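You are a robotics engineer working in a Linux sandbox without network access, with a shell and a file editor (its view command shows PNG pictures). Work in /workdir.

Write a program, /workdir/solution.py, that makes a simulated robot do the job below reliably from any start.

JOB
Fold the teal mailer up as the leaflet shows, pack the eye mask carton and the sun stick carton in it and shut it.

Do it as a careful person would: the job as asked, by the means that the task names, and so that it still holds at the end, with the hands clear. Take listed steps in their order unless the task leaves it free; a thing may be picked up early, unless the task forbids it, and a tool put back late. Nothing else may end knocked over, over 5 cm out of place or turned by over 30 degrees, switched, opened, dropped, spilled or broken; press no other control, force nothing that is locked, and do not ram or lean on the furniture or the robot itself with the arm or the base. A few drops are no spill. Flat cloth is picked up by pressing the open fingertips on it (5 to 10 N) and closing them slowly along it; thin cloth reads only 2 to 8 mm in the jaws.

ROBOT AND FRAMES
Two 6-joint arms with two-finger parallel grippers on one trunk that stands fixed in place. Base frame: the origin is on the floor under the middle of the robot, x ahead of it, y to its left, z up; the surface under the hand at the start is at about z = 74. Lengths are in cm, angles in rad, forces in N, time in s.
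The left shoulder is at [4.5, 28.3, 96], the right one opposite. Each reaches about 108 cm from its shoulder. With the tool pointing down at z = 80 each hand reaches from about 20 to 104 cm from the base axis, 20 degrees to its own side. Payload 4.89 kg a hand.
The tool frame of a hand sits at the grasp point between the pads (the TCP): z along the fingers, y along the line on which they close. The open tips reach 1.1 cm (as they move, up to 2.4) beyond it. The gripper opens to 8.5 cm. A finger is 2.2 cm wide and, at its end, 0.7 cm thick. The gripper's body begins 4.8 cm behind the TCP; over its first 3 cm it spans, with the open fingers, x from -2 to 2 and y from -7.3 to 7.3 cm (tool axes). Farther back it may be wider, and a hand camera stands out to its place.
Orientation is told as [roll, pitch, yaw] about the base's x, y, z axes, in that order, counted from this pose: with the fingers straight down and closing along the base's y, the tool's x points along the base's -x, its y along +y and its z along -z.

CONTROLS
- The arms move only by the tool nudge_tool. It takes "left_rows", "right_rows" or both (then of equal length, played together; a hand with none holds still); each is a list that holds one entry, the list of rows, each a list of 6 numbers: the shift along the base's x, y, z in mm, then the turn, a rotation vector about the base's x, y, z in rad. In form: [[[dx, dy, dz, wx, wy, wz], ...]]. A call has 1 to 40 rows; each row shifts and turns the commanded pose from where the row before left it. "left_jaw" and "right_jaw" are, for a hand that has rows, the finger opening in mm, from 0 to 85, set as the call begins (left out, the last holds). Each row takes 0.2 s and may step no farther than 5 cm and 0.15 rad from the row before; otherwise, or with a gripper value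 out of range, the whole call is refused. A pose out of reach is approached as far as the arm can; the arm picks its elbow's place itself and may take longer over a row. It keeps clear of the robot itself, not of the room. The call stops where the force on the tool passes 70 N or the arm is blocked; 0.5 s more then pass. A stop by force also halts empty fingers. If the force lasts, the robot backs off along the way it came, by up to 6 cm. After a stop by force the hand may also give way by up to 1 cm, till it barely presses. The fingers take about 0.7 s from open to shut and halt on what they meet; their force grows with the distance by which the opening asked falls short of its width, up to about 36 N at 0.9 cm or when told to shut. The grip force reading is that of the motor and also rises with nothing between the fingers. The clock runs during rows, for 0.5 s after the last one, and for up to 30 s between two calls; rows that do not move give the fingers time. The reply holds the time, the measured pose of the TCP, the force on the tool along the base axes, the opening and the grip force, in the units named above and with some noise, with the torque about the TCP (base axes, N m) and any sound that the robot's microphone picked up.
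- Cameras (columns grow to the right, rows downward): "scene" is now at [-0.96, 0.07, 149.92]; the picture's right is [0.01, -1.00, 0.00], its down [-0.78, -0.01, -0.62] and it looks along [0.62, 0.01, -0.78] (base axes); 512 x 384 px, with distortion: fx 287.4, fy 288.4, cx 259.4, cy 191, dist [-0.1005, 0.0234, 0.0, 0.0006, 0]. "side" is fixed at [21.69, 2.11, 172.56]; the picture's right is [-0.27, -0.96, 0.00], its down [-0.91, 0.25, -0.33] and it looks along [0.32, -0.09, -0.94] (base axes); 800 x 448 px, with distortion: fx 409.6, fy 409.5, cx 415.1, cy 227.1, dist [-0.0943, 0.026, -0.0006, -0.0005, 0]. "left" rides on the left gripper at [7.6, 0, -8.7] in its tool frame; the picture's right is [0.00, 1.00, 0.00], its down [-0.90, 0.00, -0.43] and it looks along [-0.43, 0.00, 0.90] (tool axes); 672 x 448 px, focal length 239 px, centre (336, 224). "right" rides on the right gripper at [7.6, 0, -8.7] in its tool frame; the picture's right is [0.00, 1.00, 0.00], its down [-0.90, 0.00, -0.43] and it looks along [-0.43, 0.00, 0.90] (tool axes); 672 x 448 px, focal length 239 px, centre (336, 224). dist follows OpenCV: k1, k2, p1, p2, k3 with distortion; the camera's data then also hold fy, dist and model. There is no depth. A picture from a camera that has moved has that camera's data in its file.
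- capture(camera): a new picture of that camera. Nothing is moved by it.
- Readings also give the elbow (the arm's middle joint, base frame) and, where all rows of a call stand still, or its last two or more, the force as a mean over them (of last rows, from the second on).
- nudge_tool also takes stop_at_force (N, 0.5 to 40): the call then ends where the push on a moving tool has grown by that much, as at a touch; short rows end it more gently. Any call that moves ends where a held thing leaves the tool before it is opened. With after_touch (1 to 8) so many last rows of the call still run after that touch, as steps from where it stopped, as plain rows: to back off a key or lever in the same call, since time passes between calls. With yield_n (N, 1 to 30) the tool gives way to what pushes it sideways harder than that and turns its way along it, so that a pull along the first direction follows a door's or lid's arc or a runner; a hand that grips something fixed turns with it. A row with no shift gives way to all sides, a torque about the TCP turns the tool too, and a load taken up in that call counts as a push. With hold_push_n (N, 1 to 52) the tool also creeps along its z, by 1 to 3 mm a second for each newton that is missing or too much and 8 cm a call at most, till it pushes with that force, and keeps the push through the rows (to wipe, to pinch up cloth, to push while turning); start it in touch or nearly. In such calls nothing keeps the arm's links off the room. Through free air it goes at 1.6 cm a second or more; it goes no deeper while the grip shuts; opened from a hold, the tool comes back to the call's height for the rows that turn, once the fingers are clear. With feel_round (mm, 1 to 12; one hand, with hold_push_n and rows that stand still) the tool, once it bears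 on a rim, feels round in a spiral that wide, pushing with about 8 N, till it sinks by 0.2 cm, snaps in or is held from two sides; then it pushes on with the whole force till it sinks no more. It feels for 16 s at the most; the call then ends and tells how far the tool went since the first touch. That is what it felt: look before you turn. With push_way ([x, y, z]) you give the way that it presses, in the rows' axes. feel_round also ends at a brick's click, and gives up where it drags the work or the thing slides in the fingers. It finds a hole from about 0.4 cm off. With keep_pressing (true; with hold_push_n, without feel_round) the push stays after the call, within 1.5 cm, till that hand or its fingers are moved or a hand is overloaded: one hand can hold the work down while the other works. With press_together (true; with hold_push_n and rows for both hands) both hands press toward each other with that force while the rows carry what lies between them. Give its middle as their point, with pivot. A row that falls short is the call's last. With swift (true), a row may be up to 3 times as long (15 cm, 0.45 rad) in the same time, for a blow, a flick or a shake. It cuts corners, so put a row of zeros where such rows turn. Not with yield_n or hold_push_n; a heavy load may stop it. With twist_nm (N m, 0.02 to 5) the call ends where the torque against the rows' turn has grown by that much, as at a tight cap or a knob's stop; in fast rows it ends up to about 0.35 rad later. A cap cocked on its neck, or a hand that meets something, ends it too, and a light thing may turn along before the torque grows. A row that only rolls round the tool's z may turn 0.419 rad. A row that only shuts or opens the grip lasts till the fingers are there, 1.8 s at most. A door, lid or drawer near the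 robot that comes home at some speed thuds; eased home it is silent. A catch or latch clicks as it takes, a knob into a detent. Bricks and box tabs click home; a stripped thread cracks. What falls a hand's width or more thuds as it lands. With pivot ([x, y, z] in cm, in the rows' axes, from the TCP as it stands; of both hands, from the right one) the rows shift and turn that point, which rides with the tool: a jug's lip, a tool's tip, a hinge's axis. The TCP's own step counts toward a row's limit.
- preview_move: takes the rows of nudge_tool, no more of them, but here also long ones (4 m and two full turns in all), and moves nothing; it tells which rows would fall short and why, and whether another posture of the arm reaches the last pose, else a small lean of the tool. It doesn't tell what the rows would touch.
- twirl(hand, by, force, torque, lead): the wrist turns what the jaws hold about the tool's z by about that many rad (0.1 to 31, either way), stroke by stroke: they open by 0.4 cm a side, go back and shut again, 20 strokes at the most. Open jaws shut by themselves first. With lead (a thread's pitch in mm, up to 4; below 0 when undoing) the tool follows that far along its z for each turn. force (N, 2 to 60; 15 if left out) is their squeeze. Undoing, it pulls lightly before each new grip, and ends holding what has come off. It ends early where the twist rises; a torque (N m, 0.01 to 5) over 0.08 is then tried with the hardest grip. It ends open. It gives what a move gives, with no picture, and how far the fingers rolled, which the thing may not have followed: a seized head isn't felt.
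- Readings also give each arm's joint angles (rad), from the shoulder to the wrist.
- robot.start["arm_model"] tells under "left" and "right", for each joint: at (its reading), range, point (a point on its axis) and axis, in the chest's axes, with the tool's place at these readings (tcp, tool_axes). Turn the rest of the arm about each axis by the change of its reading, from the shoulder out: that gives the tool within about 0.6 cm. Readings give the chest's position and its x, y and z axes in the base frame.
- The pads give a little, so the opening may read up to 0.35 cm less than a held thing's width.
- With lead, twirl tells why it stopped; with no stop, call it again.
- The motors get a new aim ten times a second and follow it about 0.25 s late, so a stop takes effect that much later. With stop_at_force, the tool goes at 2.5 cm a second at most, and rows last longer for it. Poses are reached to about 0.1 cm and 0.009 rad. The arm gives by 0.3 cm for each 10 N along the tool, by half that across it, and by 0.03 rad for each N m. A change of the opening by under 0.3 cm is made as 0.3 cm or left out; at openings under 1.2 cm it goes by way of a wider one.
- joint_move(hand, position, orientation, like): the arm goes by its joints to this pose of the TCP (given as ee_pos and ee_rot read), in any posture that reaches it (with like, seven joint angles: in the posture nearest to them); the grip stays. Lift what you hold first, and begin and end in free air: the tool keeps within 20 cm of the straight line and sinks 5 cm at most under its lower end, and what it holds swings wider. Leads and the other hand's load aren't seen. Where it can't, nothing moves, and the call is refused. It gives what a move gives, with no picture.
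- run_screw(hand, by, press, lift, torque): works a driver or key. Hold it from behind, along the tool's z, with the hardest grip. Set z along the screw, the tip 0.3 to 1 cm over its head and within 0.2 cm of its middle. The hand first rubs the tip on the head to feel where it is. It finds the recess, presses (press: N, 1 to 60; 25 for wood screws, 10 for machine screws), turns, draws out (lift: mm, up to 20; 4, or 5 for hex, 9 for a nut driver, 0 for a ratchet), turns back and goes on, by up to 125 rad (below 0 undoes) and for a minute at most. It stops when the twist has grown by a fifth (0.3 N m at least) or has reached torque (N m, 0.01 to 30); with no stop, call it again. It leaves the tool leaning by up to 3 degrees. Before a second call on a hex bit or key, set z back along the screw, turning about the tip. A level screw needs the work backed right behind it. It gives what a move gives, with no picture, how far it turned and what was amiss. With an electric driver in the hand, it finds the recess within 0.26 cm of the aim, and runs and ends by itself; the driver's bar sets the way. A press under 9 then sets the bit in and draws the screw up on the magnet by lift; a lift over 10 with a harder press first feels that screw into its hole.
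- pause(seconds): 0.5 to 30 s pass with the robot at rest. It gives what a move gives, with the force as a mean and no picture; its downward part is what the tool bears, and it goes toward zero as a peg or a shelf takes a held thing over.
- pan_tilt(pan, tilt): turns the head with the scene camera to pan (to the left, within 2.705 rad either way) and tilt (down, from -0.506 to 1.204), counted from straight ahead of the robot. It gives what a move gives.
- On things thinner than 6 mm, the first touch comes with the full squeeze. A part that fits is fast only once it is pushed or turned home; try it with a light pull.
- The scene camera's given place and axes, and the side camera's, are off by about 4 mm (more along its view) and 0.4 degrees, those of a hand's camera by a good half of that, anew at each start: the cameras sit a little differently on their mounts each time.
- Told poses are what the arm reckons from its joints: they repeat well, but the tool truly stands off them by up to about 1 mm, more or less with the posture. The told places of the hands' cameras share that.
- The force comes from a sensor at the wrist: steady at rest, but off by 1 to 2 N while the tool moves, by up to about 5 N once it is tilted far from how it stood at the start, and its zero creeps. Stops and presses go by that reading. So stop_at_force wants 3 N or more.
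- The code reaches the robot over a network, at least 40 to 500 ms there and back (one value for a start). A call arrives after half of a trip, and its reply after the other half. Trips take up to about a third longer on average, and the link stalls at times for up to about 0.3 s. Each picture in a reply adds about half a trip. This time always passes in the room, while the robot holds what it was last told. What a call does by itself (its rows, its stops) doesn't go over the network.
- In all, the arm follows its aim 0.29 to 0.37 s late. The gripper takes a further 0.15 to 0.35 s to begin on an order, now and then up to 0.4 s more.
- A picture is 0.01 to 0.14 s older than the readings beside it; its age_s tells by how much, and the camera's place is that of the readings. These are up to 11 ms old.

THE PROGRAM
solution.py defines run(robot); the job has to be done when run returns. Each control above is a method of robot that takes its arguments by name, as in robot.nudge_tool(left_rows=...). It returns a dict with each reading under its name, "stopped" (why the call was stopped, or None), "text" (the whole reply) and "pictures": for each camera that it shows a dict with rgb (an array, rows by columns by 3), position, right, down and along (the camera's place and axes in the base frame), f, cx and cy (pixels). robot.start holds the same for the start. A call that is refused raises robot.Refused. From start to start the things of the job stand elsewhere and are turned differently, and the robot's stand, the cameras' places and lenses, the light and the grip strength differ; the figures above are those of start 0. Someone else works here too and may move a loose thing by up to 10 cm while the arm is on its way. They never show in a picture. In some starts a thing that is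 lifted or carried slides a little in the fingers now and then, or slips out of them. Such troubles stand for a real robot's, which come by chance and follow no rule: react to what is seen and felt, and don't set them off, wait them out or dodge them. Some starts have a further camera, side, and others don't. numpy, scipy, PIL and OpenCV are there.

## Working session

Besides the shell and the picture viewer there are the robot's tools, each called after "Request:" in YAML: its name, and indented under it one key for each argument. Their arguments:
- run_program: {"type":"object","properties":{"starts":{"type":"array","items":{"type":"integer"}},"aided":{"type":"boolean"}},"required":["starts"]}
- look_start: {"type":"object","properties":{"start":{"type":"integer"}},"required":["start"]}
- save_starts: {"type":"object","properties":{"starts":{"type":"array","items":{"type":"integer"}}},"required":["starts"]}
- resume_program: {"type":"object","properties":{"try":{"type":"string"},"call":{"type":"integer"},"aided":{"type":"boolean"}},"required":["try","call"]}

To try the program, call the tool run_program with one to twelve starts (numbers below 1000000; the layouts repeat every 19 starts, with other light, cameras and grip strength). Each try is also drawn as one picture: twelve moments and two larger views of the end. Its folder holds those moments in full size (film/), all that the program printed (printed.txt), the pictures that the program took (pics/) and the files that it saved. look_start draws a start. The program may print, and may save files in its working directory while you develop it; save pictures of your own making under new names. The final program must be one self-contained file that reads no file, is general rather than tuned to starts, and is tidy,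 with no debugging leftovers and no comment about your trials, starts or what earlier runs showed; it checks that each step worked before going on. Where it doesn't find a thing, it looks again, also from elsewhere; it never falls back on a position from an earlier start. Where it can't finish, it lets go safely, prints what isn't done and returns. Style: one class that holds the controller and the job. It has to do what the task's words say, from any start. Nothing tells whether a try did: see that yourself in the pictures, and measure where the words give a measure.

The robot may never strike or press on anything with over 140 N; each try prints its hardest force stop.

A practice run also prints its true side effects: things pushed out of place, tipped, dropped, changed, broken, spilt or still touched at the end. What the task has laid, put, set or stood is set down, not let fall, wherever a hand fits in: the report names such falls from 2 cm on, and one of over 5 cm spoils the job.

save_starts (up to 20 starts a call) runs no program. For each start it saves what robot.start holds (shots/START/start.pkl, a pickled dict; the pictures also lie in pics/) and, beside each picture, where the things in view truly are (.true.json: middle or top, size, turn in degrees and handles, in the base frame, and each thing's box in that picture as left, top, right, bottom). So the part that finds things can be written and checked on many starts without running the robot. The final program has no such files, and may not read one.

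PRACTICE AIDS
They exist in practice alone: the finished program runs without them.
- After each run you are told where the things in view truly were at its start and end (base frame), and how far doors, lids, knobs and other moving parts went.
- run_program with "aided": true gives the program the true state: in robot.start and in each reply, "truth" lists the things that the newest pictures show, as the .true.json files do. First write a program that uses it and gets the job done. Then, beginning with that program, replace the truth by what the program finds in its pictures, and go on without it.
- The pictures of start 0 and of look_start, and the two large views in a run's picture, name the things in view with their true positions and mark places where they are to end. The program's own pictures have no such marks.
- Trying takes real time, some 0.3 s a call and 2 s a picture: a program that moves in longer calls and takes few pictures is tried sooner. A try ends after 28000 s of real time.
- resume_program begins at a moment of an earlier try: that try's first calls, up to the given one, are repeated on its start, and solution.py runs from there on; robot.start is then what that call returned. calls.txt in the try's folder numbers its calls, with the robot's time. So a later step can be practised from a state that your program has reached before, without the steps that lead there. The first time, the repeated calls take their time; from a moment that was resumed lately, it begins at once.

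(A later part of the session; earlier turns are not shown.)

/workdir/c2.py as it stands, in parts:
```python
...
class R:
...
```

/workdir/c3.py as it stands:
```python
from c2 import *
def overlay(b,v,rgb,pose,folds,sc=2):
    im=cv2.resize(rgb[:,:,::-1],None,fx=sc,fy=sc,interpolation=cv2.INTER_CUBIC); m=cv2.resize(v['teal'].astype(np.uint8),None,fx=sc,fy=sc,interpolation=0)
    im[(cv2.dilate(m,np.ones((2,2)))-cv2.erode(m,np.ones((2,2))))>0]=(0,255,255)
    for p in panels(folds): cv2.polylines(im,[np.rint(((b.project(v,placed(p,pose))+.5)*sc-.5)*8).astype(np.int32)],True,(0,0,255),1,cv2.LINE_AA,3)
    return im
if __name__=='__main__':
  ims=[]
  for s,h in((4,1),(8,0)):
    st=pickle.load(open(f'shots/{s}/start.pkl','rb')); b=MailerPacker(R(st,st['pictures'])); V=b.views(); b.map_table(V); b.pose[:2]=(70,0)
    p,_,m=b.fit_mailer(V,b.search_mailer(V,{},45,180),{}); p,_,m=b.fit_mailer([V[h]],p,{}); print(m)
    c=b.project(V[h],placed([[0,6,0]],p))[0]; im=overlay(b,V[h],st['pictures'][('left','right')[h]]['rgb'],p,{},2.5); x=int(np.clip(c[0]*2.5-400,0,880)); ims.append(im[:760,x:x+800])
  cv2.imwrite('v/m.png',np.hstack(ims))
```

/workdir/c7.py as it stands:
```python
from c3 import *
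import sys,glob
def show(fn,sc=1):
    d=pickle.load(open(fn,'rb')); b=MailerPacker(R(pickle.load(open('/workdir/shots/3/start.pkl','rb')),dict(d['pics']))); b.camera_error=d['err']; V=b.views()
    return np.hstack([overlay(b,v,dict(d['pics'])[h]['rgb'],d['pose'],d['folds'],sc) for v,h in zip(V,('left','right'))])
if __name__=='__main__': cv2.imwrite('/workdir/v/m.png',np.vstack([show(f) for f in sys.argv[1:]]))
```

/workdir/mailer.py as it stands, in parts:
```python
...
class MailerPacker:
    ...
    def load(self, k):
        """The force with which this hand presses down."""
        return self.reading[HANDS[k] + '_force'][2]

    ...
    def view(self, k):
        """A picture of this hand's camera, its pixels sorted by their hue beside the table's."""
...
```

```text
truly, at the end (base frame, cm): teal mailer middle [57.9, -0.4, 74.1], turned -90.0 degrees; eye mask carton middle [57.6, -0.2, 75.2], turned -90.0 degrees; teal mailer inside top [58.3, -0.4, 74.3], turned -90.0 degrees; sun stick carton middle [57.6, -0.8, 77.0], turned -91.0 degrees; teal mailer left wall top middle [57.9, 8.7, 80.0], turned to 94.8 degrees (shut 90.0, open 0.0); teal mailer right wall top middle [57.9, -9.4, 80.1], turned to 83.1 degrees (shut 90.0, open 0.0); teal mailer left lid wing middle [58.0, 7.6, 77.7], turned to 96.9 degrees (shut 90.0, open 0.0); teal mailer left outer wall middle [57.9, 9.0, 77.1], turned to 89.6 degrees (shut 90.0, open 0.0); teal mailer left back ear middle [60.6, 8.7, 76.9], turned to 89.4 degrees (shut 90.0, open 0.0); teal mailer left inner wall middle [57.9, 8.3, 77.1], turned to 84.5 degrees (shut 90.0, open 0.0); teal mailer right back ear middle [60.6, -9.4, 76.9], turned to 89.4 degrees (shut 90.0, open 0.0); teal mailer left front ear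 middle [55.1, 8.7, 77.0], turned to 89.4 degrees (shut 90.0, open 0.0); teal mailer right lid wing middle [58.0, -8.3, 77.7], turned to 97.5 degrees (shut 90.0, open 0.0); teal mailer right outer wall middle [57.9, -9.7, 77.1], turned to 89.6 degrees (shut 90.0, open 0.0); teal mailer right inner wall middle [57.9, -9.0, 77.3], turned to 96.1 degrees (shut 90.0, open 0.0); teal mailer lid middle [57.9, -0.4, 79.8], turned to 91.5 degrees (shut 90.0, open 0.0)
truly, parts that move: teal mailer left inner wall turns from 90 (shut) to 0 (open) degrees: -0 at the start, -0.3 to 110.6 on the way, 84.5 at the end; teal mailer left wall top turns from 90 (shut) to 0 (open) degrees: -0 at the start, -0.9 to 99 on the way, 94.8 at the end; teal mailer left back ear turns from 90 (shut) to 0 (open) degrees: 0 at the start, -7.9 to 150.5 on the way, 89.4 at the end; teal mailer left outer wall turns from 90 (shut) to 0 (open) degrees: -0 at the start, -0.1 to 90.4 on the way, 89.6 at the end; teal mailer left lid wing turns from 90 (shut) to 0 (open) degrees: 0 at the start, 0 to 163.6 on the way, 96.9 at the end; teal mailer right front ear turns from 90 (shut) to 0 (open) degrees: -0 at the start, -7.7 to 146 on the way, 89.4 at the end; teal mailer right inner wall turns from 90 (shut) to 0 (open) degrees: -0 at the start, -0 to 110.6 on the way, 96.1 at the end; teal mailer right wall top turns from 90 (shut) to 0 (open) degrees: -0 at the start, -0 to 98.5 on the way, 83.1 at the end
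The mailer is folded, packed and shut.

start 26: the program ran to its end; ended at 516 s after 221 calls; force stops 0; side effects: none; picture: runs/041_start26/film.png
truly, at the start (base frame, cm): teal mailer middle [69.6, -5.8, 74.1], turned -110.0 degrees; eye mask carton middle [68.9, 29.2, 74.9], turned 60.0 degrees; teal mailer inside top [70.0, -5.9, 74.3], turned -110.0 degrees; sun stick carton middle [57.0, -31.0, 74.9], turned -38.0 degrees; teal mailer right inner wall middle [63.2, -23.4, 74.1], turned to -0.0 degrees (shut 90.0, open 0.0); teal mailer right wall top middle [64.3, -20.4, 74.1], turned to -0.0 degrees (shut 90.0, open 0.0); teal mailer right outer wall middle [65.5, -17.3, 74.1], turned to -0.0 degrees (shut 90.0, open 0.0); teal mailer right back ear middle [73.1, -18.8, 74.1], turned to 0.0 degrees (shut 90.0, open 0.0); teal mailer right lid wing middle [80.7, -20.8, 74.1], turned to 0.0 degrees (shut 90.0, open 0.0); teal mailer right front ear middle [58.6, -13.6, 74.1], turned to -0.0 degrees (shut 90.0, open 0.0); teal mailer back wall middle [77.0, -8.4, 74.1], turned to -0.0 degrees (shut 90.0, open 0.0); teal mailer lid middle [84.3, -11.0, 74.1], turned to -0.0 degrees (shut 90.0, open 0.0); teal mailer front wall middle [62.3, -3.1, 74.1], turned to 0.0 degrees (shut 90.0, open 0.0); teal mailer tuck flap middle [91.1, -13.5, 74.1], turned to -0.0 degrees (shut 90.0, open 0.0); teal mailer left front ear middle [66.2, 7.3, 74.1], turned to -0.0 degrees (shut 90.0, open 0.0); pink rugby ball middle [82.5, 37.0, 79.6], turned 93.0 degrees
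truly, at the end (base frame, cm): teal mailer middle [57.6, 0.1, 74.1], turned -89.0 degrees; eye mask carton middle [57.1, 0.2, 75.2], turned 90.0 degrees; teal mailer inside top [58.0, 0.1, 74.3], turned -89.0 degrees; sun stick carton middle [57.3, 0.0, 77.0], turned 91.0 degrees; teal mailer left wall top middle [57.5, 9.1, 80.1], turned to 86.1 degrees (shut 90.0, open 0.0); teal mailer right wall top middle [57.7, -9.0, 80.1], turned to 84.7 degrees (shut 90.0, open 0.0); teal mailer left lid wing middle [57.7, 8.0, 77.7], turned to 96.7 degrees (shut 90.0, open 0.0); teal mailer left outer wall middle [57.5, 9.4, 77.1], turned to 89.5 degrees (shut 90.0, open 0.0); teal mailer left back ear middle [60.2, 9.1, 76.9], turned to 89.4 degrees (shut 90.0, open 0.0); teal mailer left inner wall middle [57.5, 8.7, 77.2], turned to 93.2 degrees (shut 90.0, open 0.0); teal mailer right back ear middle [60.4, -8.9, 76.9], turned to 89.4 degrees (shut 90.0, open 0.0); teal mailer right lid wing middle [57.8, -7.9, 77.7], turned to 96.4 degrees (shut 90.0, open 0.0); teal mailer right outer wall middle [57.7, -9.3, 77.1], turned to 89.5 degrees (shut 90.0, open 0.0); teal mailer right inner wall middle [57.7, -8.6, 77.2], turned to 94.6 degrees (shut 90.0, open 0.0); teal mailer left front ear middle [54.7, 9.1, 77.0], turned to 89.4 degrees (shut 90.0, open 0.0); teal mailer lid middle [57.6, 0.1, 79.8], turned to 91.5 degrees (shut 90.0, open 0.0)
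truly, parts that move: teal mailer right inner wall turns from 90 (shut) to 0 (open) degrees: -0 at the start, -0 to 108.9 on the way, 94.6 at the end; teal mailer right wall top turns from 90 (shut) to 0 (open) degrees: -0 at the start, -0 to 98.9 on the way, 84.7 at the end; teal mailer right outer wall turns from 90 (shut) to 0 (open) degrees: -0 at the start, -0 to 90.3 on the way, 89.5 at the end; teal mailer right back ear turns from 90 (shut) to 0 (open) degrees: 0 at the start, -7.8 to 148 on the way, 89.4 at the end; teal mailer right lid wing turns from 90 (shut) to 0 (open) degrees: 0 at the start, 0 to 163.2 on the way, 96.4 at the end; teal mailer right front ear turns from 90 (shut) to 0 (open) degrees: -0 at the start, -8.9 to 149.1 on the way, 89.4 at the end; teal mailer back wall turns from 90 (shut) to 0 (open) degrees: -0 at the start, -0 to 139.9 on the way, 91.3 at the end; teal mailer lid turns from 90 (shut) to 0 (open) degrees: -0 at the start, -35.3 to 91.5 on the way, 91.5 at the end
The mailer is folded, packed and shut.

start 29: the program ran to its end; ended at 496 s after 231 calls; force stops 0; side effects: none; picture: runs/041_start29/film.png
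truly, at the start (base frame, cm): teal mailer middle [61.4, 7.7, 74.1], turned -122.0 degrees; eye mask carton middle [55.8, 42.4, 74.9], turned -90.0 degrees; teal mailer inside top [61.7, 7.5, 74.3], turned -122.0 degrees; sun stick carton middle [61.1, -20.5, 74.9], turned 124.0 degrees; teal mailer right inner wall middle [51.3, -8.1, 74.1], turned to -0.0 degrees (shut 90.0, open 0.0); teal mailer right wall top middle [53.0, -5.4, 74.1], turned to -0.0 degrees (shut 90.0, open 0.0); teal mailer right outer wall middle [54.8, -2.6, 74.1], turned to -0.0 degrees (shut 90.0, open 0.0); teal mailer right back ear middle [61.9, -5.8, 74.1], turned to 0.0 degrees (shut 90.0, open 0.0); teal mailer right lid wing middle [69.0, -9.3, 74.1], turned to 0.0 degrees (shut 90.0, open 0.0); teal mailer right front ear middle [48.9, 2.5, 74.1], turned to -0.0 degrees (shut 90.0, open 0.0); teal mailer back wall middle [68.0, 3.5, 74.1], turned to -0.0 degrees (shut 90.0, open 0.0); teal mailer left front ear middle [60.9, 21.3, 74.1], turned to -0.0 degrees (shut 90.0, open 0.0); teal mailer lid middle [74.5, -0.6, 74.1], turned to -0.0 degrees (shut 90.0, open 0.0); teal mailer front wall middle [54.8, 11.9, 74.1], turned to 0.0 degrees (shut 90.0, open 0.0); pink rugby ball middle [77.5, 42.0, 79.6], turned 93.0 degrees; teal mailer left inner wall middle [71.5, 23.6, 74.1], turned to -0.0 degrees (shut 90.0, open 0.0)
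truly, at the end (base frame, cm): teal mailer middle [53.1, 0.0, 74.1], turned -90.0 degrees; eye mask carton middle [52.9, 0.1, 75.2], turned -90.0 degrees; teal mailer inside top [53.5, 0.0, 74.3], turned -90.0 degrees; teal mailer left wall top middle [53.1, 9.1, 80.0], turned to 93.6 degrees (shut 90.0, open 0.0); teal mailer right wall top middle [53.1, -9.0, 80.1], turned to 83.7 degrees (shut 90.0, open 0.0); teal mailer left lid wing middle [53.3, 7.9, 77.7], turned to 98.4 degrees (shut 90.0, open 0.0); teal mailer left outer wall middle [53.1, 9.4, 77.1], turned to 89.5 degrees (shut 90.0, open 0.0); teal mailer left back ear middle [55.8, 9.0, 76.9], turned to 89.4 degrees (shut 90.0, open 0.0); teal mailer left inner wall middle [53.1, 8.7, 77.1], turned to 85.7 degrees (shut 90.0, open 0.0); teal mailer right back ear middle [55.8, -9.0, 76.9], turned to 89.4 degrees (shut 90.0, open 0.0); teal mailer right lid wing middle [53.3, -7.9, 77.7], turned to 97.5 degrees (shut 90.0, open 0.0); teal mailer left front ear middle [50.3, 9.0, 77.0], turned to 89.4 degrees (shut 90.0, open 0.0); teal mailer right outer wall middle [53.1, -9.3, 77.1], turned to 89.6 degrees (shut 90.0, open 0.0); teal mailer right inner wall middle [53.1, -8.6, 77.3], turned to 95.6 degrees (shut 90.0, open 0.0); teal mailer lid middle [53.2, 0.0, 79.8], turned to 91.5 degrees (shut 90.0, open 0.0); teal mailer right front ear middle [50.3, -9.0, 77.0], turned to 89.4 degrees (shut 90.0, open 0.0)
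truly, parts that move: teal mailer right inner wall turns from 90 (shut) to 0 (open) degrees: -0 at the start, -0 to 109.7 on the way, 95.6 at the end; teal mailer right wall top turns from 90 (shut) to 0 (open) degrees: -0 at the start, -0 to 98.9 on the way, 83.7 at the end; teal mailer right outer wall turns from 90 (shut) to 0 (open) degrees: -0 at the start, -0 to 90.3 on the way, 89.6 at the end; teal mailer right back ear turns from 90 (shut) to 0 (open) degrees: 0 at the start, -6.7 to 145 on the way, 89.4 at the end; teal mailer right lid wing turns from 90 (shut) to 0 (open) degrees: 0 at the start, 0 to 165 on the way, 97.5 at the end; teal mailer right front ear turns from 90 (shut) to 0 (open) degrees: -0 at the start, -7 to 149.3 on the way, 89.4 at the end; teal mailer back wall turns from 90 (shut) to 0 (open) degrees: -0 at the start, -0 to 139.3 on the way, 91.3 at the end; teal mailer left front ear turns from 90 (shut) to 0 (open) degrees: -0 at the start, -7 to 148.9 on the way, 89.4 at the end
The mailer is folded, packed and shut.

start 30: the program ran to its end; ended at 556 s after 231 calls; force stops 0; side effects: none; picture: runs/041_start30/film.png
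truly, at the start (base frame, cm): teal mailer middle [56.4, -11.7, 74.1], turned -60.0 degrees; eye mask carton middle [51.0, 23.1, 74.9], turned -39.0 degrees; teal mailer inside top [56.7, -11.5, 74.3], turned -60.0 degrees; sun stick carton middle [48.5, -44.9, 74.9], turned 70.0 degrees; pink rugby ball middle [72.5, 27.0, 79.6], turned 93.0 degrees; teal mailer right front ear middle [55.2, -25.2, 74.1], turned to -0.0 degrees (shut 90.0, open 0.0); teal mailer left lid wing middle [64.7, 5.0, 74.1], turned to 0.0 degrees (shut 90.0, open 0.0); teal mailer right wall top middle [64.1, -25.2, 74.1], turned to -0.0 degrees (shut 90.0, open 0.0); teal mailer right outer wall middle [62.5, -22.4, 74.1], turned to -0.0 degrees (shut 90.0, open 0.0); teal mailer right inner wall middle [65.7, -28.0, 74.1], turned to -0.0 degrees (shut 90.0, open 0.0); teal mailer left back ear middle [57.6, 1.8, 74.1], turned to 0.0 degrees (shut 90.0, open 0.0); teal mailer front wall middle [49.6, -15.6, 74.1], turned to 0.0 degrees (shut 90.0, open 0.0); teal mailer left inner wall middle [47.1, 4.6, 74.1], turned to -0.0 degrees (shut 90.0, open 0.0); teal mailer left wall top middle [48.7, 1.8, 74.1], turned to -0.0 degrees (shut 90.0, open 0.0); teal mailer tuck flap middle [76.2, -0.3, 74.1], turned to -0.0 degrees (shut 90.0, open 0.0); teal mailer lid middle [69.9, -4.0, 74.1], turned to -0.0 degrees (shut 90.0, open 0.0)
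truly, at the end (base frame, cm): teal mailer middle [48.1, -0.3, 74.2], turned -90.0 degrees; eye mask carton middle [48.0, 0.0, 75.2], turned -91.0 degrees; teal mailer inside top [48.5, -0.3, 74.3], turned -90.0 degrees; sun stick carton middle [45.6, -4.9, 79.1], turned 91.0 degrees; teal mailer left wall top middle [48.2, 8.8, 80.0], turned to 93.9 degrees (shut 90.0, open 0.0); teal mailer left lid wing middle [48.1, 7.6, 79.6], turned to 97.9 degrees (shut 90.0, open 0.0); teal mailer right wall top middle [48.1, -9.3, 80.0], turned to 95.0 degrees (shut 90.0, open 0.0); teal mailer right lid wing middle [48.4, -6.6, 80.7], turned to 153.3 degrees (shut 90.0, open 0.0); teal mailer left back ear middle [51.0, 8.7, 77.0], turned to 89.4 degrees (shut 90.0, open 0.0); teal mailer left outer wall middle [48.2, 9.1, 77.1], turned to 89.5 degrees (shut 90.0, open 0.0); teal mailer lid middle [48.7, -0.3, 81.6], turned to 72.3 degrees (shut 90.0, open 0.0); teal mailer left inner wall middle [48.2, 8.4, 77.1], turned to 85.4 degrees (shut 90.0, open 0.0); teal mailer right back ear middle [50.9, -9.3, 77.0], turned to 89.4 degrees (shut 90.0, open 0.0); teal mailer left front ear middle [45.4, 8.8, 77.0], turned to 89.4 degrees (shut 90.0, open 0.0); teal mailer right outer wall middle [48.1, -9.6, 77.1], turned to 89.5 degrees (shut 90.0, open 0.0); teal mailer right inner wall middle [48.1, -8.9, 77.1], turned to 84.4 degrees (shut 90.0, open 0.0)
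truly, parts that move: teal mailer right front ear turns from 90 (shut) to 0 (open) degrees: -0 at the start, -7.4 to 145.8 on the way, 89.3 at the end; teal mailer left lid wing turns from 90 (shut) to 0 (open) degrees: 0 at the start, 0 to 165.1 on the way, 97.9 at the end; teal mailer right wall top turns from 90 (shut) to 0 (open) degrees: -0 at the start, -0 to 98.8 on the way, 95 at the end; teal mailer right outer wall turns from 90 (shut) to 0 (open) degrees: -0 at the start, -0 to 90.4 on the way, 89.5 at the end; teal mailer right inner wall turns from 90 (shut) to 0 (open) degrees: -0 at the start, -0 to 110.1 on the way, 84.4 at the end; teal mailer left back ear turns from 90 (shut) to 0 (open) degrees: 0 at the start, -7.4 to 149.4 on the way, 89.4 at the end; teal mailer front wall turns from 90 (shut) to 0 (open) degrees: 0 at the start, 0 to 138.4 on the way, 89 at the end; teal mailer left inner wall turns from 90 (shut) to 0 (open) degrees: -0 at the start, -0.2 to 108.8 on the way, 85.4 at the end
The mailer is folded, packed and shut.

start 34: the program ran to its end; ended at 517 s after 231 calls; force stops 0; side effects: none; picture: runs/041_start34/film.png
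truly, at the start (base frame, cm): teal mailer middle [69.0, -10.8, 74.1], turned -95.0 degrees; eye mask carton middle [69.5, 27.0, 74.9], turned -154.0 degrees; teal mailer inside top [69.4, -10.8, 74.3], turned -95.0 degrees; sun stick carton middle [75.8, -37.8, 74.9], turned -8.0 degrees; pink rugby ball middle [87.5, 27.0, 79.6], turned 93.0 degrees; teal mailer left inner wall middle [70.7, 7.9, 74.1], turned to -0.0 degrees (shut 90.0, open 0.0); teal mailer left wall top middle [70.4, 4.7, 74.1], turned to -0.0 degrees (shut 90.0, open 0.0); teal mailer left front ear middle [62.3, 1.0, 74.1], turned to -0.0 degrees (shut 90.0, open 0.0); teal mailer left outer wall middle [70.1, 1.5, 74.1], turned to -0.0 degrees (shut 90.0, open 0.0); teal mailer left back ear middle [77.7, -0.4, 74.1], turned to 0.0 degrees (shut 90.0, open 0.0); teal mailer left lid wing middle [85.4, -1.9, 74.1], turned to 0.0 degrees (shut 90.0, open 0.0); teal mailer front wall middle [61.2, -10.1, 74.1], turned to 0.0 degrees (shut 90.0, open 0.0)
truly, at the end (base frame, cm): teal mailer middle [62.8, 0.0, 74.1], turned -91.0 degrees; eye mask carton middle [62.6, 0.2, 75.2], turned 89.0 degrees; teal mailer inside top [63.2, 0.0, 74.3], turned -91.0 degrees; sun stick carton middle [62.5, -0.5, 77.0], turned 89.0 degrees; teal mailer left wall top middle [62.9, 9.0, 80.0], turned to 94.8 degrees (shut 90.0, open 0.0); teal mailer right wall top middle [62.7, -9.1, 80.1], turned to 83.3 degrees (shut 90.0, open 0.0); teal mailer left lid wing middle [63.1, 7.9, 77.7], turned to 96.6 degrees (shut 90.0, open 0.0); teal mailer left outer wall middle [62.9, 9.3, 77.1], turned to 89.6 degrees (shut 90.0, open 0.0); teal mailer left back ear middle [65.6, 8.9, 76.9], turned to 89.4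 degrees (shut 90.0, open 0.0); teal mailer left inner wall middle [62.9, 8.6, 77.1], turned to 84.5 degrees (shut 90.0, open 0.0); teal mailer right back ear middle [65.4, -9.1, 76.9], turned to 89.4 degrees (shut 90.0, open 0.0); teal mailer left front ear middle [60.1, 9.0, 77.0], turned to 89.4 degrees (shut 90.0, open 0.0); teal mailer right lid wing middle [62.8, -8.0, 77.7], turned to 96.4 degrees (shut 90.0, open 0.0); teal mailer right outer wall middle [62.7, -9.4, 77.1], turned to 89.6 degrees (shut 90.0, open 0.0); teal mailer right inner wall middle [62.7, -8.7, 77.3], turned to 95.9 degrees (shut 90.0, open 0.0); teal mailer lid middle [62.8, 0.0, 79.8], turned to 91.5 degrees (shut 90.0, open 0.0)
truly, parts that move: teal mailer left inner wall turns from 90 (shut) to 0 (open) degrees: -0 at the start, -0 to 108.2 on the way, 84.5 at the end; teal mailer left wall top turns from 90 (shut) to 0 (open) degrees: -0 at the start, -0.8 to 99.2 on the way, 94.8 at the end; teal mailer left front ear turns from 90 (shut) to 0 (open) degrees: -0 at the start, -7.5 to 150.7 on the way, 89.4 at the end; teal mailer left outer wall turns from 90 (shut) to 0 (open) degrees: -0 at the start, -0 to 90.4 on the way, 89.6 at the end; teal mailer left back ear turns from 90 (shut) to 0 (open) degrees: 0 at the start, -8.7 to 147.8 on the way, 89.4 at the end; teal mailer left lid wing turns from 90 (shut) to 0 (open) degrees: 0 at the start, 0 to 163.1 on the way, 96.6 at the end; teal mailer front wall turns from 90 (shut) to 0 (open) degrees: 0 at the start, 0 to 138.4 on the way, 89.3 at the end; teal mailer right front ear turns from 90 (shut) to 0 (open) degrees: -0 at the start, -7.5 to 147.5 on the way, 89.4 at the end
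The mailer is folded, packed and shut.

start 36: the program ran to its end; ended at 498 s after 233 calls; force stops 0; side effects: none; picture: runs/041_start36/film.png
truly, at the start (base frame, cm): teal mailer middle [69.3, -3.0, 74.1], turned -104.0 degrees; eye mask carton middle [71.0, 24.7, 74.9], turned -160.0 degrees; teal mailer inside top [69.7, -3.1, 74.3], turned -104.0 degrees; sun stick carton middle [73.3, -31.7, 74.9], turned -47.0 degrees; teal mailer right inner wall middle [64.7, -21.2, 74.1], turned to -0.0 degrees (shut 90.0, open 0.0); teal mailer right wall top middle [65.5, -18.1, 74.1], turned to -0.0 degrees (shut 90.0, open 0.0); teal mailer right outer wall middle [66.3, -15.0, 74.1], turned to -0.0 degrees (shut 90.0, open 0.0); teal mailer left front ear middle [64.6, 9.6, 74.1], turned to -0.0 degrees (shut 90.0, open 0.0); teal mailer right back ear middle [74.0, -15.7, 74.1], turned to 0.0 degrees (shut 90.0, open 0.0); teal mailer right lid wing middle [81.8, -16.9, 74.1], turned to 0.0 degrees (shut 90.0, open 0.0); teal mailer right front ear middle [59.1, -11.9, 74.1], turned to -0.0 degrees (shut 90.0, open 0.0); teal mailer left inner wall middle [73.9, 15.2, 74.1], turned to -0.0 degrees (shut 90.0, open 0.0); teal mailer left wall top middle [73.2, 12.1, 74.1], turned to -0.0 degrees (shut 90.0, open 0.0); teal mailer left outer wall middle [72.4, 8.9, 74.1], turned to -0.0 degrees (shut 90.0, open 0.0); teal mailer front wall middle [61.7, -1.1, 74.1], turned to 0.0 degrees (shut 90.0, open 0.0); teal mailer back wall middle [76.9, -5.0, 74.1], turned to -0.0 degrees (shut 90.0, open 0.0)
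truly, at the end (base frame, cm): teal mailer middle [62.5, 0.0, 74.1], turned -88.0 degrees; eye mask carton middle [62.3, 0.3, 75.2], turned 92.0 degrees; teal mailer inside top [62.9, 0.0, 74.3], turned -88.0 degrees; sun stick carton middle [62.5, -0.3, 77.0], turned -89.0 degrees; teal mailer left wall top middle [62.3, 9.0, 80.1], turned to 87.4 degrees (shut 90.0, open 0.0); teal mailer right wall top middle [62.8, -9.0, 80.1], turned to 83.7 degrees (shut 90.0, open 0.0); teal mailer left lid wing middle [62.5, 7.9, 77.7], turned to 96.8 degrees (shut 90.0, open 0.0); teal mailer left outer wall middle [62.3, 9.3, 77.1], turned to 89.5 degrees (shut 90.0, open 0.0); teal mailer left back ear middle [65.0, 9.1, 76.9], turned to 89.4 degrees (shut 90.0, open 0.0); teal mailer left inner wall middle [62.3, 8.6, 77.2], turned to 91.9 degrees (shut 90.0, open 0.0); teal mailer right back ear middle [65.5, -9.0, 76.9], turned to 89.4 degrees (shut 90.0, open 0.0); teal mailer right lid wing middle [62.9, -7.9, 77.7], turned to 98.6 degrees (shut 90.0, open 0.0); teal mailer right outer wall middle [62.8, -9.4, 77.1], turned to 89.6 degrees (shut 90.0, open 0.0); teal mailer left front ear middle [59.5, 8.9, 77.0], turned to 89.4 degrees (shut 90.0, open 0.0); teal mailer right inner wall middle [62.8, -8.7, 77.3], turned to 95.6 degrees (shut 90.0, open 0.0); teal mailer lid middle [62.6, 0.0, 79.8], turned to 91.5 degrees (shut 90.0, open 0.0)
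truly, parts that move: teal mailer right inner wall turns from 90 (shut) to 0 (open) degrees: -0 at the start, -0 to 109.3 on the way, 95.6 at the end; teal mailer right wall top turns from 90 (shut) to 0 (open) degrees: -0 at the start, -0 to 98.4 on the way, 83.7 at the end; teal mailer right outer wall turns from 90 (shut) to 0 (open) degrees: -0 at the start, -0 to 90.3 on the way, 89.6 at the end; teal mailer left front ear turns from 90 (shut) to 0 (open) degrees: -0 at the start, -6.4 to 145.5 on the way, 89.4 at the end; teal mailer right back ear turns from 90 (shut) to 0 (open) degrees: 0 at the start, -6.7 to 148.2 on the way, 89.4 at the end; teal mailer right lid wing turns from 90 (shut) to 0 (open) degrees: 0 at the start, 0 to 166.9 on the way, 98.6 at the end; teal mailer right front ear turns from 90 (shut) to 0 (open) degrees: -0 at the start, -6.4 to 145.9 on the way, 89.4 at the end; teal mailer left inner wall turns from 90 (shut) to 0 (open) degrees: -0 at the start, -0.4 to 100.2 on the way, 91.9 at the end
The mailer is folded, packed and shut.

start 37: the program ran to its end; ended at 523 s after 232 calls; force stops 0; side effects: none; picture: runs/041_start37/film.png
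truly, at the start (base frame, cm): teal mailer middle [62.7, -9.4, 74.1], turned -131.0 degrees; eye mask carton middle [61.3, 14.1, 74.9], turned -65.0 degrees; teal mailer inside top [63.0, -9.6, 74.3], turned -131.0 degrees; sun stick carton middle [64.2, -38.2, 74.9], turned -22.0 degrees; teal mailer left front ear middle [64.3, 4.1, 74.1], turned to -0.0 degrees (shut 90.0, open 0.0); teal mailer right lid wing middle [67.4, -27.4, 74.1], turned to 0.0 degrees (shut 90.0, open 0.0); teal mailer right back ear middle [61.1, -22.8, 74.1], turned to 0.0 degrees (shut 90.0, open 0.0); teal mailer left wall top middle [73.0, 2.3, 74.1], turned to -0.0 degrees (shut 90.0, open 0.0); teal mailer left inner wall middle [75.1, 4.7, 74.1], turned to -0.0 degrees (shut 90.0, open 0.0); teal mailer left outer wall middle [70.8, -0.2, 74.1], turned to -0.0 degrees (shut 90.0, open 0.0); teal mailer front wall middle [56.8, -4.2, 74.1], turned to 0.0 degrees (shut 90.0, open 0.0); teal mailer lid middle [74.3, -19.7, 74.1], turned to -0.0 degrees (shut 90.0, open 0.0); teal mailer right inner wall middle [50.2, -23.4, 74.1], turned to -0.0 degrees (shut 90.0, open 0.0); teal mailer right wall top middle [52.3, -21.0, 74.1], turned to -0.0 degrees (shut 90.0, open 0.0); teal mailer tuck flap middle [79.8, -24.5, 74.1], turned to -0.0 degrees (shut 90.0, open 0.0); teal mailer right outer wall middle [54.5, -18.6, 74.1], turned to -0.0 degrees (shut 90.0, open 0.0)
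truly, at the end (base frame, cm): teal mailer middle [57.7, -0.3, 74.1], turned -90.0 degrees; eye mask carton middle [57.5, -0.1, 75.2], turned -90.0 degrees; teal mailer inside top [58.1, -0.3, 74.3], turned -90.0 degrees; sun stick carton middle [57.5, -0.4, 77.0], turned 90.0 degrees; teal mailer left wall top middle [57.7, 8.7, 80.0], turned to 94.8 degrees (shut 90.0, open 0.0); teal mailer right wall top middle [57.7, -9.3, 80.1], turned to 82.0 degrees (shut 90.0, open 0.0); teal mailer left lid wing middle [57.9, 7.6, 77.7], turned to 98.4 degrees (shut 90.0, open 0.0); teal mailer left outer wall middle [57.7, 9.1, 77.1], turned to 89.6 degrees (shut 90.0, open 0.0); teal mailer left back ear middle [60.4, 8.7, 76.9], turned to 89.4 degrees (shut 90.0, open 0.0); teal mailer left inner wall middle [57.7, 8.3, 77.1], turned to 84.5 degrees (shut 90.0, open 0.0); teal mailer right back ear middle [60.4, -9.3, 76.9], turned to 89.4 degrees (shut 90.0, open 0.0); teal mailer left front ear middle [54.9, 8.7, 77.0], turned to 89.4 degrees (shut 90.0, open 0.0); teal mailer right lid wing middle [57.9, -8.2, 77.7], turned to 97.2 degrees (shut 90.0, open 0.0); teal mailer right outer wall middle [57.7, -9.6, 77.1], turned to 89.6 degrees (shut 90.0, open 0.0); teal mailer right inner wall middle [57.7, -8.9, 77.3], turned to 97.2 degrees (shut 90.0, open 0.0); teal mailer lid middle [57.8, -0.3, 79.8], turned to 91.5 degrees (shut 90.0, open 0.0)
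truly, parts that move: teal mailer left front ear turns from 90 (shut) to 0 (open) degrees: -0 at the start, -6.5 to 149.1 on the way, 89.4 at the end; teal mailer right lid wing turns from 90 (shut) to 0 (open) degrees: 0 at the start, 0 to 164.3 on the way, 97.2 at the end; teal mailer right back ear turns from 90 (shut) to 0 (open) degrees: 0 at the start, -6.7 to 146.8 on the way, 89.4 at the end; teal mailer left wall top turns from 90 (shut) to 0 (open) degrees: -0 at the start, -1.1 to 99.1 on the way, 94.8 at the end; teal mailer left inner wall turns from 90 (shut) to 0 (open) degrees: -0 at the start, -0.3 to 108.5 on the way, 84.5 at the end; teal mailer left outer wall turns from 90 (shut) to 0 (open) degrees: -0 at the start, -0.1 to 90.2 on the way, 89.6 at the end; teal mailer front wall turns from 90 (shut) to 0 (open) degrees: 0 at the start, 0 to 138 on the way, 89.1 at the end; teal mailer lid turns from 90 (shut) to 0 (open) degrees: -0 at the start, -35.5 to 91.5 on the way, 91.5 at the end
The mailer is folded, packed and shut.
```

```bash
cd /workdir; awk '/== 4/{f=1} f' runs/041_start19/log.txt | cut -c1-170; tail -26 runs/041_start19/trace.txt | cut -c1-150; echo; awk '/== 6/{f=1} f' runs/041_start30/log.txt | cut -c1-170; tail -36 runs/041_start30/trace.txt | cut -c1-170
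```

```text
[121 t253] == 4 fold the right ears in Fmax 31 3
[133 t266] locate 1 mis 0.23 (42.8 -1.7 74.01 -102.7) err 3.34 -1.35 -10.7 B=122/90 F=97/90
[135 t269] locate 0 mis 0.39 (42.8 -1.7 74.01 -102.7) err 3.34 -1.35 -10.7 B=122/81 F=97/81
[142 t278] locate 0 mis 0.64 (39.5 -1.7 74.01 -92.0) err 3.76 -0.05 -0.0 B=122/45 F=97/82
[142 t278] == 5 roll the side walls in Fmax 11 1
Stopped: the front and back walls could not be held upright. Not done: roll the side walls in; fold the wings and the tuck flap; pack the eye mask carton; pack the sun st
115 t243 L783 l(-2.8 0.6 0.5)F(-1 -2 31)w0.0 r(10.7 10.6 10.0)F(-1 -0 -2)w0.0 | box -0.2 -0.0 0 t0 
116 t247 L784 l(-2.8 0.6 0.5)F(-1 -2 30)w0.0 r(16.7 9.5 10.5)F(-1 -0 -2)w0.0 | box -0.2 -0.0 0 t0 B=81
117 t248 L785 l(-2.8 0.6 0.5)F(-1 -2 30)w0.0 r(20.7 9.5 15.5)F(-1 0 -3)w0.0 | box -0.2 -0.0 0 t0 
118 t250 L786 l(-17.9 -3.1 14.0)F(1 0 0)w0.0 | box -0.3 -0.0 0 t0 
119 t253 L438 l(-16.9 3.6 27.7)F(0 0 0)w0.0 r(17.1 7.3 27.8)F(-0 0 -0)w0.0 | box -0.3 -0.0 0 t0 
122 t255 L791 l(-8.9 -0.6 7.2)F(0 0 1)w3.2 | box -0.1 -0.0 1 t0 
123 t256 L792 l(-8.9 -0.0 1.7)F(-0 -0 1)w3.2 | box -0.1 -0.0 1 t0 
124 t259 L795 l(-8.9 -0.0 1.7)F(-1 0 0)w0.3 | box 0.2 -0.0 1 t0 LFe=89
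125 t260 L796 l(-8.9 -0.0 1.7)F(-1 0 1)w0.3 | box 0.2 -0.0 1 t0 
126 t261 L807 l(-8.8 0.0 1.8)F(-0 0 0)w0.3 | box 0.2 0.0 1 t0 LBe=89
127 t262 L829 l(-8.8 0.0 1.7)F(-0 -0 6)w0.3 | box 0.2 0.1 0 t0 
128 t263 L829 l(-8.9 0.0 1.7)F(-0 -2 10)w0.3 | box 0.2 0.1 0 t0 
129 t264 L829 l(-8.8 0.1 1.4)F(-1 -2 11)w0.3 | box 0.2 0.1 0 t0 F=84 B=84
130 t264 L829 l(-8.8 0.1 1.2)F(0 0 11)w0.3 | box 0.2 0.1 0 t0 F=87 B=86
131 t266 L829 l(-8.8 0.1 0.9)F(-0 1 10)w0.3 | box 0.2 0.1 0 t0 F=90 B=90
132 t266 L830 l(-8.8 0.1 0.9)F(1 2 5)w0.3 | box 0.2 0.0 0 t0 
134 t269 L834 l(-9.4 -5.2 0.9)F(-0 0 1)w3.2 | box -0.6 -3.6 11 t0 F=81 B=81 LFe=87 LBe=88
136 t271 L791 l(-9.0 -0.4 7.6)F(-2 1 8)w3.2 | box -0.4 -3.3 11 t19 B=69 lid=36 tuck=23 Lo=3
137 t273 L792 l(-8.9 0.2 2.1)F(-0 0 8)w3.2 | box -0.3 -2.2 11 t46 B=46 lid=82 tuck=51
138 t275 L795 l(-8.9 0.1 2.0)F(-1 -1 8)w0.3 | box -0.1 -4.0 -1 t45 lid=42 tuck=24 LBe=90
139 t276 L796 l(-8.9 0.1 2.0)F(-0 1 5)w0.3 | box 0.0 -4.0 -1 t45 
140 t278 L807 l(-8.9 0.2 2.0)F(0 3 5)w0.3 | box 0.1 -3.8 0 t45 
141 t278 L830 l(-8.9 0.1 2.0)F(0 2 5)w0.3 | box 0.1 -3.8 0 t45 
143 t281 L1039 l(-8.9 0.1 2.0)F(0 1 0)w1.3 | box 0.1 -3.9 0 t45 B=58 Lo=2 LBe=87
144 t283 L1041 l(-8.9 -0.9 29.4)F(-0 0 0)w1.3 | box 0.2 -3.3 3 t63 F=76
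145 t285 L1041 r(15.4 8.0 29.5)F(1 -0 1)w0.0 | box 0.2 -3.3 3 t63 

[189 t456] == 6 fold the wings and the tuck flap Fmax 7 6
[194 t465] picked eye mask carton -1 [ 53.66  28.84 179.83] w 5.15
[201 t483] locate 1 mis 0.07 (48.8 -0.3 73.98 -90.9) err 0.22 -0.33 0.1 lid=-32/-28
[201 t483] packed eye mask carton True [48.4  0.2 75.2]
[201 t483] == 7 pack the eye mask carton Fmax 2 1
[206 t493] picked sun stick carton 1 [ 48.98 -44.94  69.8 ] w 3.01
[213 t509] locate 1 mis 0.09 (48.8 -0.3 73.98 -90.8) err 0.23 -0.19 0.2 lid=-30/-28
[213 t509] packed sun stick carton True [48.5 -5.3 79.3]
[213 t509] == 8 pack the sun stick carton Fmax 1 1
   call 223 STOP stopped in row 5 (right hand): the held thing left the tool; the commanded pose is now the measured one
[231 t555] locate 1 mis 0.01 (48.6 -0.5 73.98 -90.5) err 0.53 -0.24 -0.5 lid=84/72
[231 t555] == 9 shut the lid Fmax 16 68
The mailer is folded, packed and shut.
186 t454 L844 l(-18.1 -4.2 12.6)F(-1 0 0)w3.0 | box -0.1 -0.2 -0 t0 
187 t456 L438 l(-17.1 3.6 27.7)F(-1 1 -0)w0.0 r(17.2 7.5 27.8)F(-0 -1 -1)w0.0 | box -0.1 -0.2 -0 t0 
190 t460 L482 l(-29.5 5.0 6.5)F(-1 0 1)w8.5 | box -0.3 -0.2 0 t0 
192 t462 L491 l(-29.4 5.1 1.2)F(-1 1 1)w8.5 | box -0.3 -0.2 0 t0 
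193 t463 L493 l(-29.4 5.1 0.5)F(-0 0 1)w8.5 | box -0.3 -0.2 0 t0 
194 t465 L494 l(-29.4 5.1 0.5)F(-0 0 1)w5.2 | box -0.3 -0.2 0 t0 
195 t472 L979 l(-0.2 -0.3 7.7)F(-0 -1 -0)w5.2 | box -0.3 -0.2 0 t0 
196 t474 L979 l(-0.1 -0.3 1.9)F(-1 1 0)w5.2 | box -0.3 -0.2 0 t2 
197 t476 L981 l(-0.1 -0.3 1.9)F(-1 1 0)w5.5 | box -0.4 0.2 -1 t0 
198 t479 L982 l(-17.2 -3.4 7.8)F(-1 1 -0)w5.5 | box -0.4 0.2 -1 t0 
199 t483 L438 l(-17.2 3.4 27.7)F(-0 -0 0)w0.0 r(17.0 7.5 27.8)F(-0 -0 -0)w0.0 | box -0.4 0.2 -1 t0 
202 t488 L482 r(45.5 0.1 7.1)F(-0 -0 -0)w6.5 | box -0.3 -0.2 -0 t0 
204 t490 L491 r(44.7 0.9 1.7)F(0 -1 0)w6.5 | box -0.3 -0.2 -0 t0 
205 t491 L493 r(44.7 0.9 1.0)F(-0 -0 0)w6.5 | box -0.3 -0.2 -0 t0 
206 t493 L494 r(44.7 0.9 1.0)F(-0 -0 0)w3.0 | box -0.3 -0.2 -0 t0 
207 t499 L979 r(0.1 -0.3 8.2)F(-0 -1 -1)w3.0 | box -0.3 -0.2 -0 t0 
208 t501 L979 r(0.1 -0.3 3.2)F(-1 0 0)w3.0 | box -0.3 -0.2 -0 t0 
209 t503 L981 r(0.1 -0.3 3.2)F(-0 -0 -0)w3.3 | box -0.3 -0.2 -0 t0 
210 t505 L982 r(17.1 -3.3 8.2)F(-1 -0 -0)w3.3 | box -0.2 -0.2 -0 t0 
211 t509 L438 l(-17.2 3.2 27.7)F(-1 0 0)w0.0 r(16.9 7.8 27.9)F(-0 -1 -1)w0.0 | box -0.2 -0.2 -0 t0 
214 t513 L1010 l(-8.8 -1.6 7.9)F(-1 0 -1)w0.0 | box -0.2 -0.2 -0 t0 
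215 t514 L1011 l(-8.8 -1.6 6.3)F(-0 -3 16)w0.0 | box -0.2 -0.2 -0 t0 Lt=92 Li=88
216 t519 L1013 l(-8.8 -1.5 6.3)F(-1 -2 16)w0.0 r(-0.9 14.6 17.2)F(0 -0 0)w4.2 | box -0.2 -0.2 -0 t0 Lt=93 Li=86
217 t521 L265 l(-8.8 -1.5 6.3)F(-1 -2 16)w0.0 | box -0.2 -0.2 -0 t0 
218 t524 L1015 l(-8.8 -1.5 6.3)F(-1 -2 16)w0.0 r(-1.0 -1.5 13.1)F(0 -0 2)w4.2 | box -0.2 -0.2 -0 t0 B=91 lid=33 tuck=68 Rw=130
219 t529 L1016 l(-8.8 -1.5 6.3)F(-1 -1 15)w0.0 r(-1.0 -2.3 8.7)F(2 3 12)w4.5 | box -0.2 -0.2 -0 t0 lid=64 tuck=105 Lw=101 Rw=155
220 t531 L1018 l(-17.3 -3.6 13.2)F(-1 -1 -1)w0.0 r(-1.0 -2.3 8.7)F(3 3 13)w4.5 | box -0.2 -0.2 -0 t0 Lw=98
221 t534 L1019 r(-1.0 -2.1 7.8)F(4 6 44)w5.6 | box -0.2 -0.3 -0 t0 lid=69 tuck=103 Rt=96 Rw=160
222 t538 L1020 r(-1.0 -2.1 7.6)F(3 6 39)w5.7 | box -0.2 -0.3 -0 t0 
223 t539 L1021 r(-1.0 -2.7 10.2)F(-0 0 -1)w4.2 | box -0.2 -0.5 1 t0 Rw=154 STOP
224 t540 L1021 l(-17.2 -3.5 13.1)F(-1 -1 -1)w0.0 r(-1.0 -2.7 10.5)F(0 1 -1)w4.2 | box -0.2 -0.5 1 t0 
225 t542 L1022 r(-0.2 -2.9 8.8)F(-3 -1 17)w0.0 | box -0.2 -0.4 1 t0 B=88 lid=72 tuck=100 Ri=84 Rw=156
226 t544 L1023 r(-0.2 -2.8 8.5)F(5 -11 67)w0.0 | box -0.2 -0.4 1 t0 lid=76 tuck=98 Rw=161
227 t549 L1024 r(-0.2 -2.6 8.4)F(4 -6 62)w0.0 | box -0.2 -0.4 1 t0 B=85 lid=79 tuck=95
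228 t551 L1025 r(0.0 -3.0 13.6)F(0 -0 -1)w0.0 | box 0.0 -0.7 1 t0 B=88 lid=72 tuck=100 Rw=153
229 t555 L438 l(-17.0 3.3 27.7)F(-1 0 0)w0.0 r(16.9 7.8 27.6)F(-0 -0 -0)w0.0 | box 0.0 -0.7 1 t0 
```

```bash
cd /workdir && grep -c locate runs/041_start19/log.txt runs/041_start30/log.txt; ls runs/041_start19/*.pkl runs/041_start30/*.pkl | tr '\n' ' '; ls runs/041_start30/pics | tail -12; n=$(ls runs/041_start19/look*.pkl | tail -3 | head -1); python c7.py $n runs/041_start30/look13.pkl
```

```text
runs/041_start19/log.txt:15
runs/041_start30/log.txt:14
runs/041_start19/look01.pkl runs/041_start19/look02.pkl runs/041_start19/look03.pkl runs/041_start19/look04.pkl runs/041_start19/look05.pkl runs/041_start19/look06.pkl runs/041_start19/look07.pkl runs/041_start19/look08.pkl runs/041_start19/look09.pkl runs/041_start19/look10.pkl runs/041_start19/look11.pkl runs/041_start19/look12.pkl runs/041_start19/look13.pkl runs/041_start19/look14.pkl runs/041_start19/look15.pkl runs/041_start19/state0.pkl runs/041_start19/state1.pkl runs/041_start19/state2.pkl runs/041_start19/state3.pkl runs/041_start19/state4.pkl runs/041_start30/look01.pkl runs/041_start30/look02.pkl runs/041_start30/look03.pkl runs/041_start30/look04.pkl runs/041_start30/look05.pkl runs/041_start30/look06.pkl runs/041_start30/look07.pkl runs/041_start30/look08.pkl runs/041_start30/look09.pkl runs/041_start30/look10.pkl runs/041_start30/look11.pkl runs/041_start30/look12.pkl runs/041_start30/look13.pkl runs/041_start30/look14.pkl runs/041_start30/state0.pkl runs/041_start30/state1.pkl runs/041_start30/state2.pkl runs/041_start30/state3.pkl runs/041_start30/state4.pkl runs/041_start30/state5.pkl runs/041_start30/state6.pkl runs/041_start30/state7.pkl runs/041_start30/state8.pkl runs/041_start30/state9.pkl 242_right.json
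242_right.png
244_right.json
244_right.png
254_left.json
254_left.png
255_right.json
255_right.png
273_left.json
273_left.png
274_right.json
274_right.pngTraceback (most recent call last):
  File "/workdir/c7.py", line 6, in <module>
    if __name__=='__main__': cv2.imwrite('/workdir/v/m.png',np.vstack([show(f) for f in sys.argv[1:]]))
                                                                       ~~~~^^^
  File "/workdir/c7.py", line 4, in show
    d=pickle.load(open(fn,'rb')); b=MailerPacker(R(pickle.load(open('/workdir/shots/3/start.pkl','rb')),dict(d['pics']))); b.camera_error=d['err']; V=b.views()
                                                                                                                                                      ~~~~~~~^^
  File "/workdir/mailer.py", line 301, in views
    return [self.view(k) for k in HANDS]
            ~~~~~~~~~^^^
  File "/workdir/mailer.py", line 281, in view
    picture = self.robot.capture(camera=HANDS[k])['pictures'][HANDS[k]]
              ~~~~~~~~~~~~~~~~~~~~~~~~~~~~~~~~~~~~~~~~~~~~~~~^^^^^^^^^^
KeyError: 'left'
```

View /workdir/v/m.png

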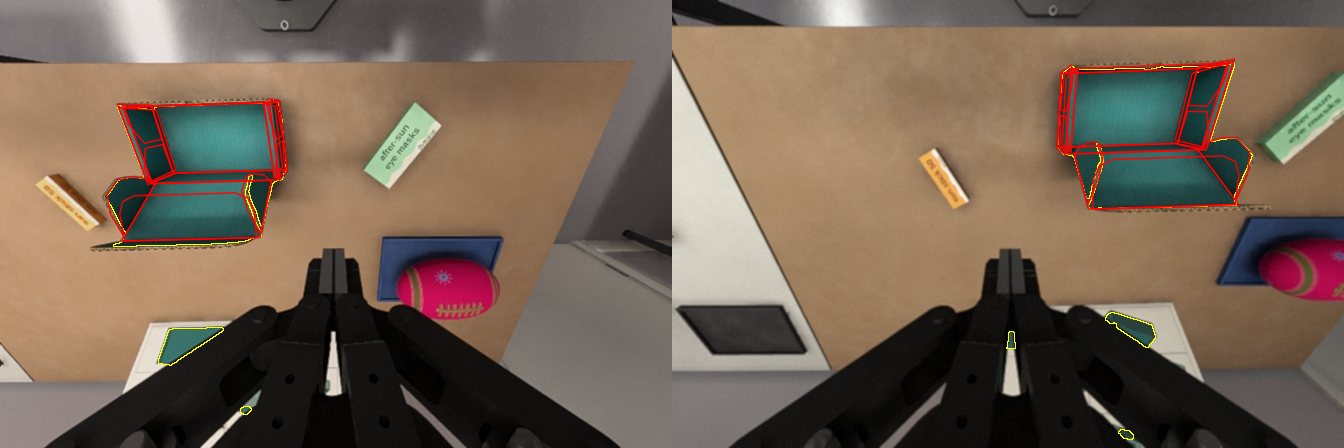

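```bash
cd /workdir && cat > c7.py <<'E'
from c3 import *
import sys,glob
def show(fn,sc=1):
    d=pickle.load(open(fn,'rb')); out=[]
    for h,p in d['pics']:
        b=MailerPacker(R(pickle.load(open('/workdir/shots/3/start.pkl','rb')),{h:p})); b.camera_error=d['err']; b.wood=d['wood']
        out.append(overlay(b,b.view(1 if h=='right' else -1),p['rgb'],d['pose'],d['folds'],sc))
    return np.hstack(out)
if __name__=='__main__': cv2.imwrite('/workdir/v/m.png',np.vstack([show(f) for f in sys.argv[1:]]))
E
python c7.py runs/041_start19/look13.pkl runs/041_start30/look13.pkl runs/041_start30/look14.pkl
```

```text
(no output)
```

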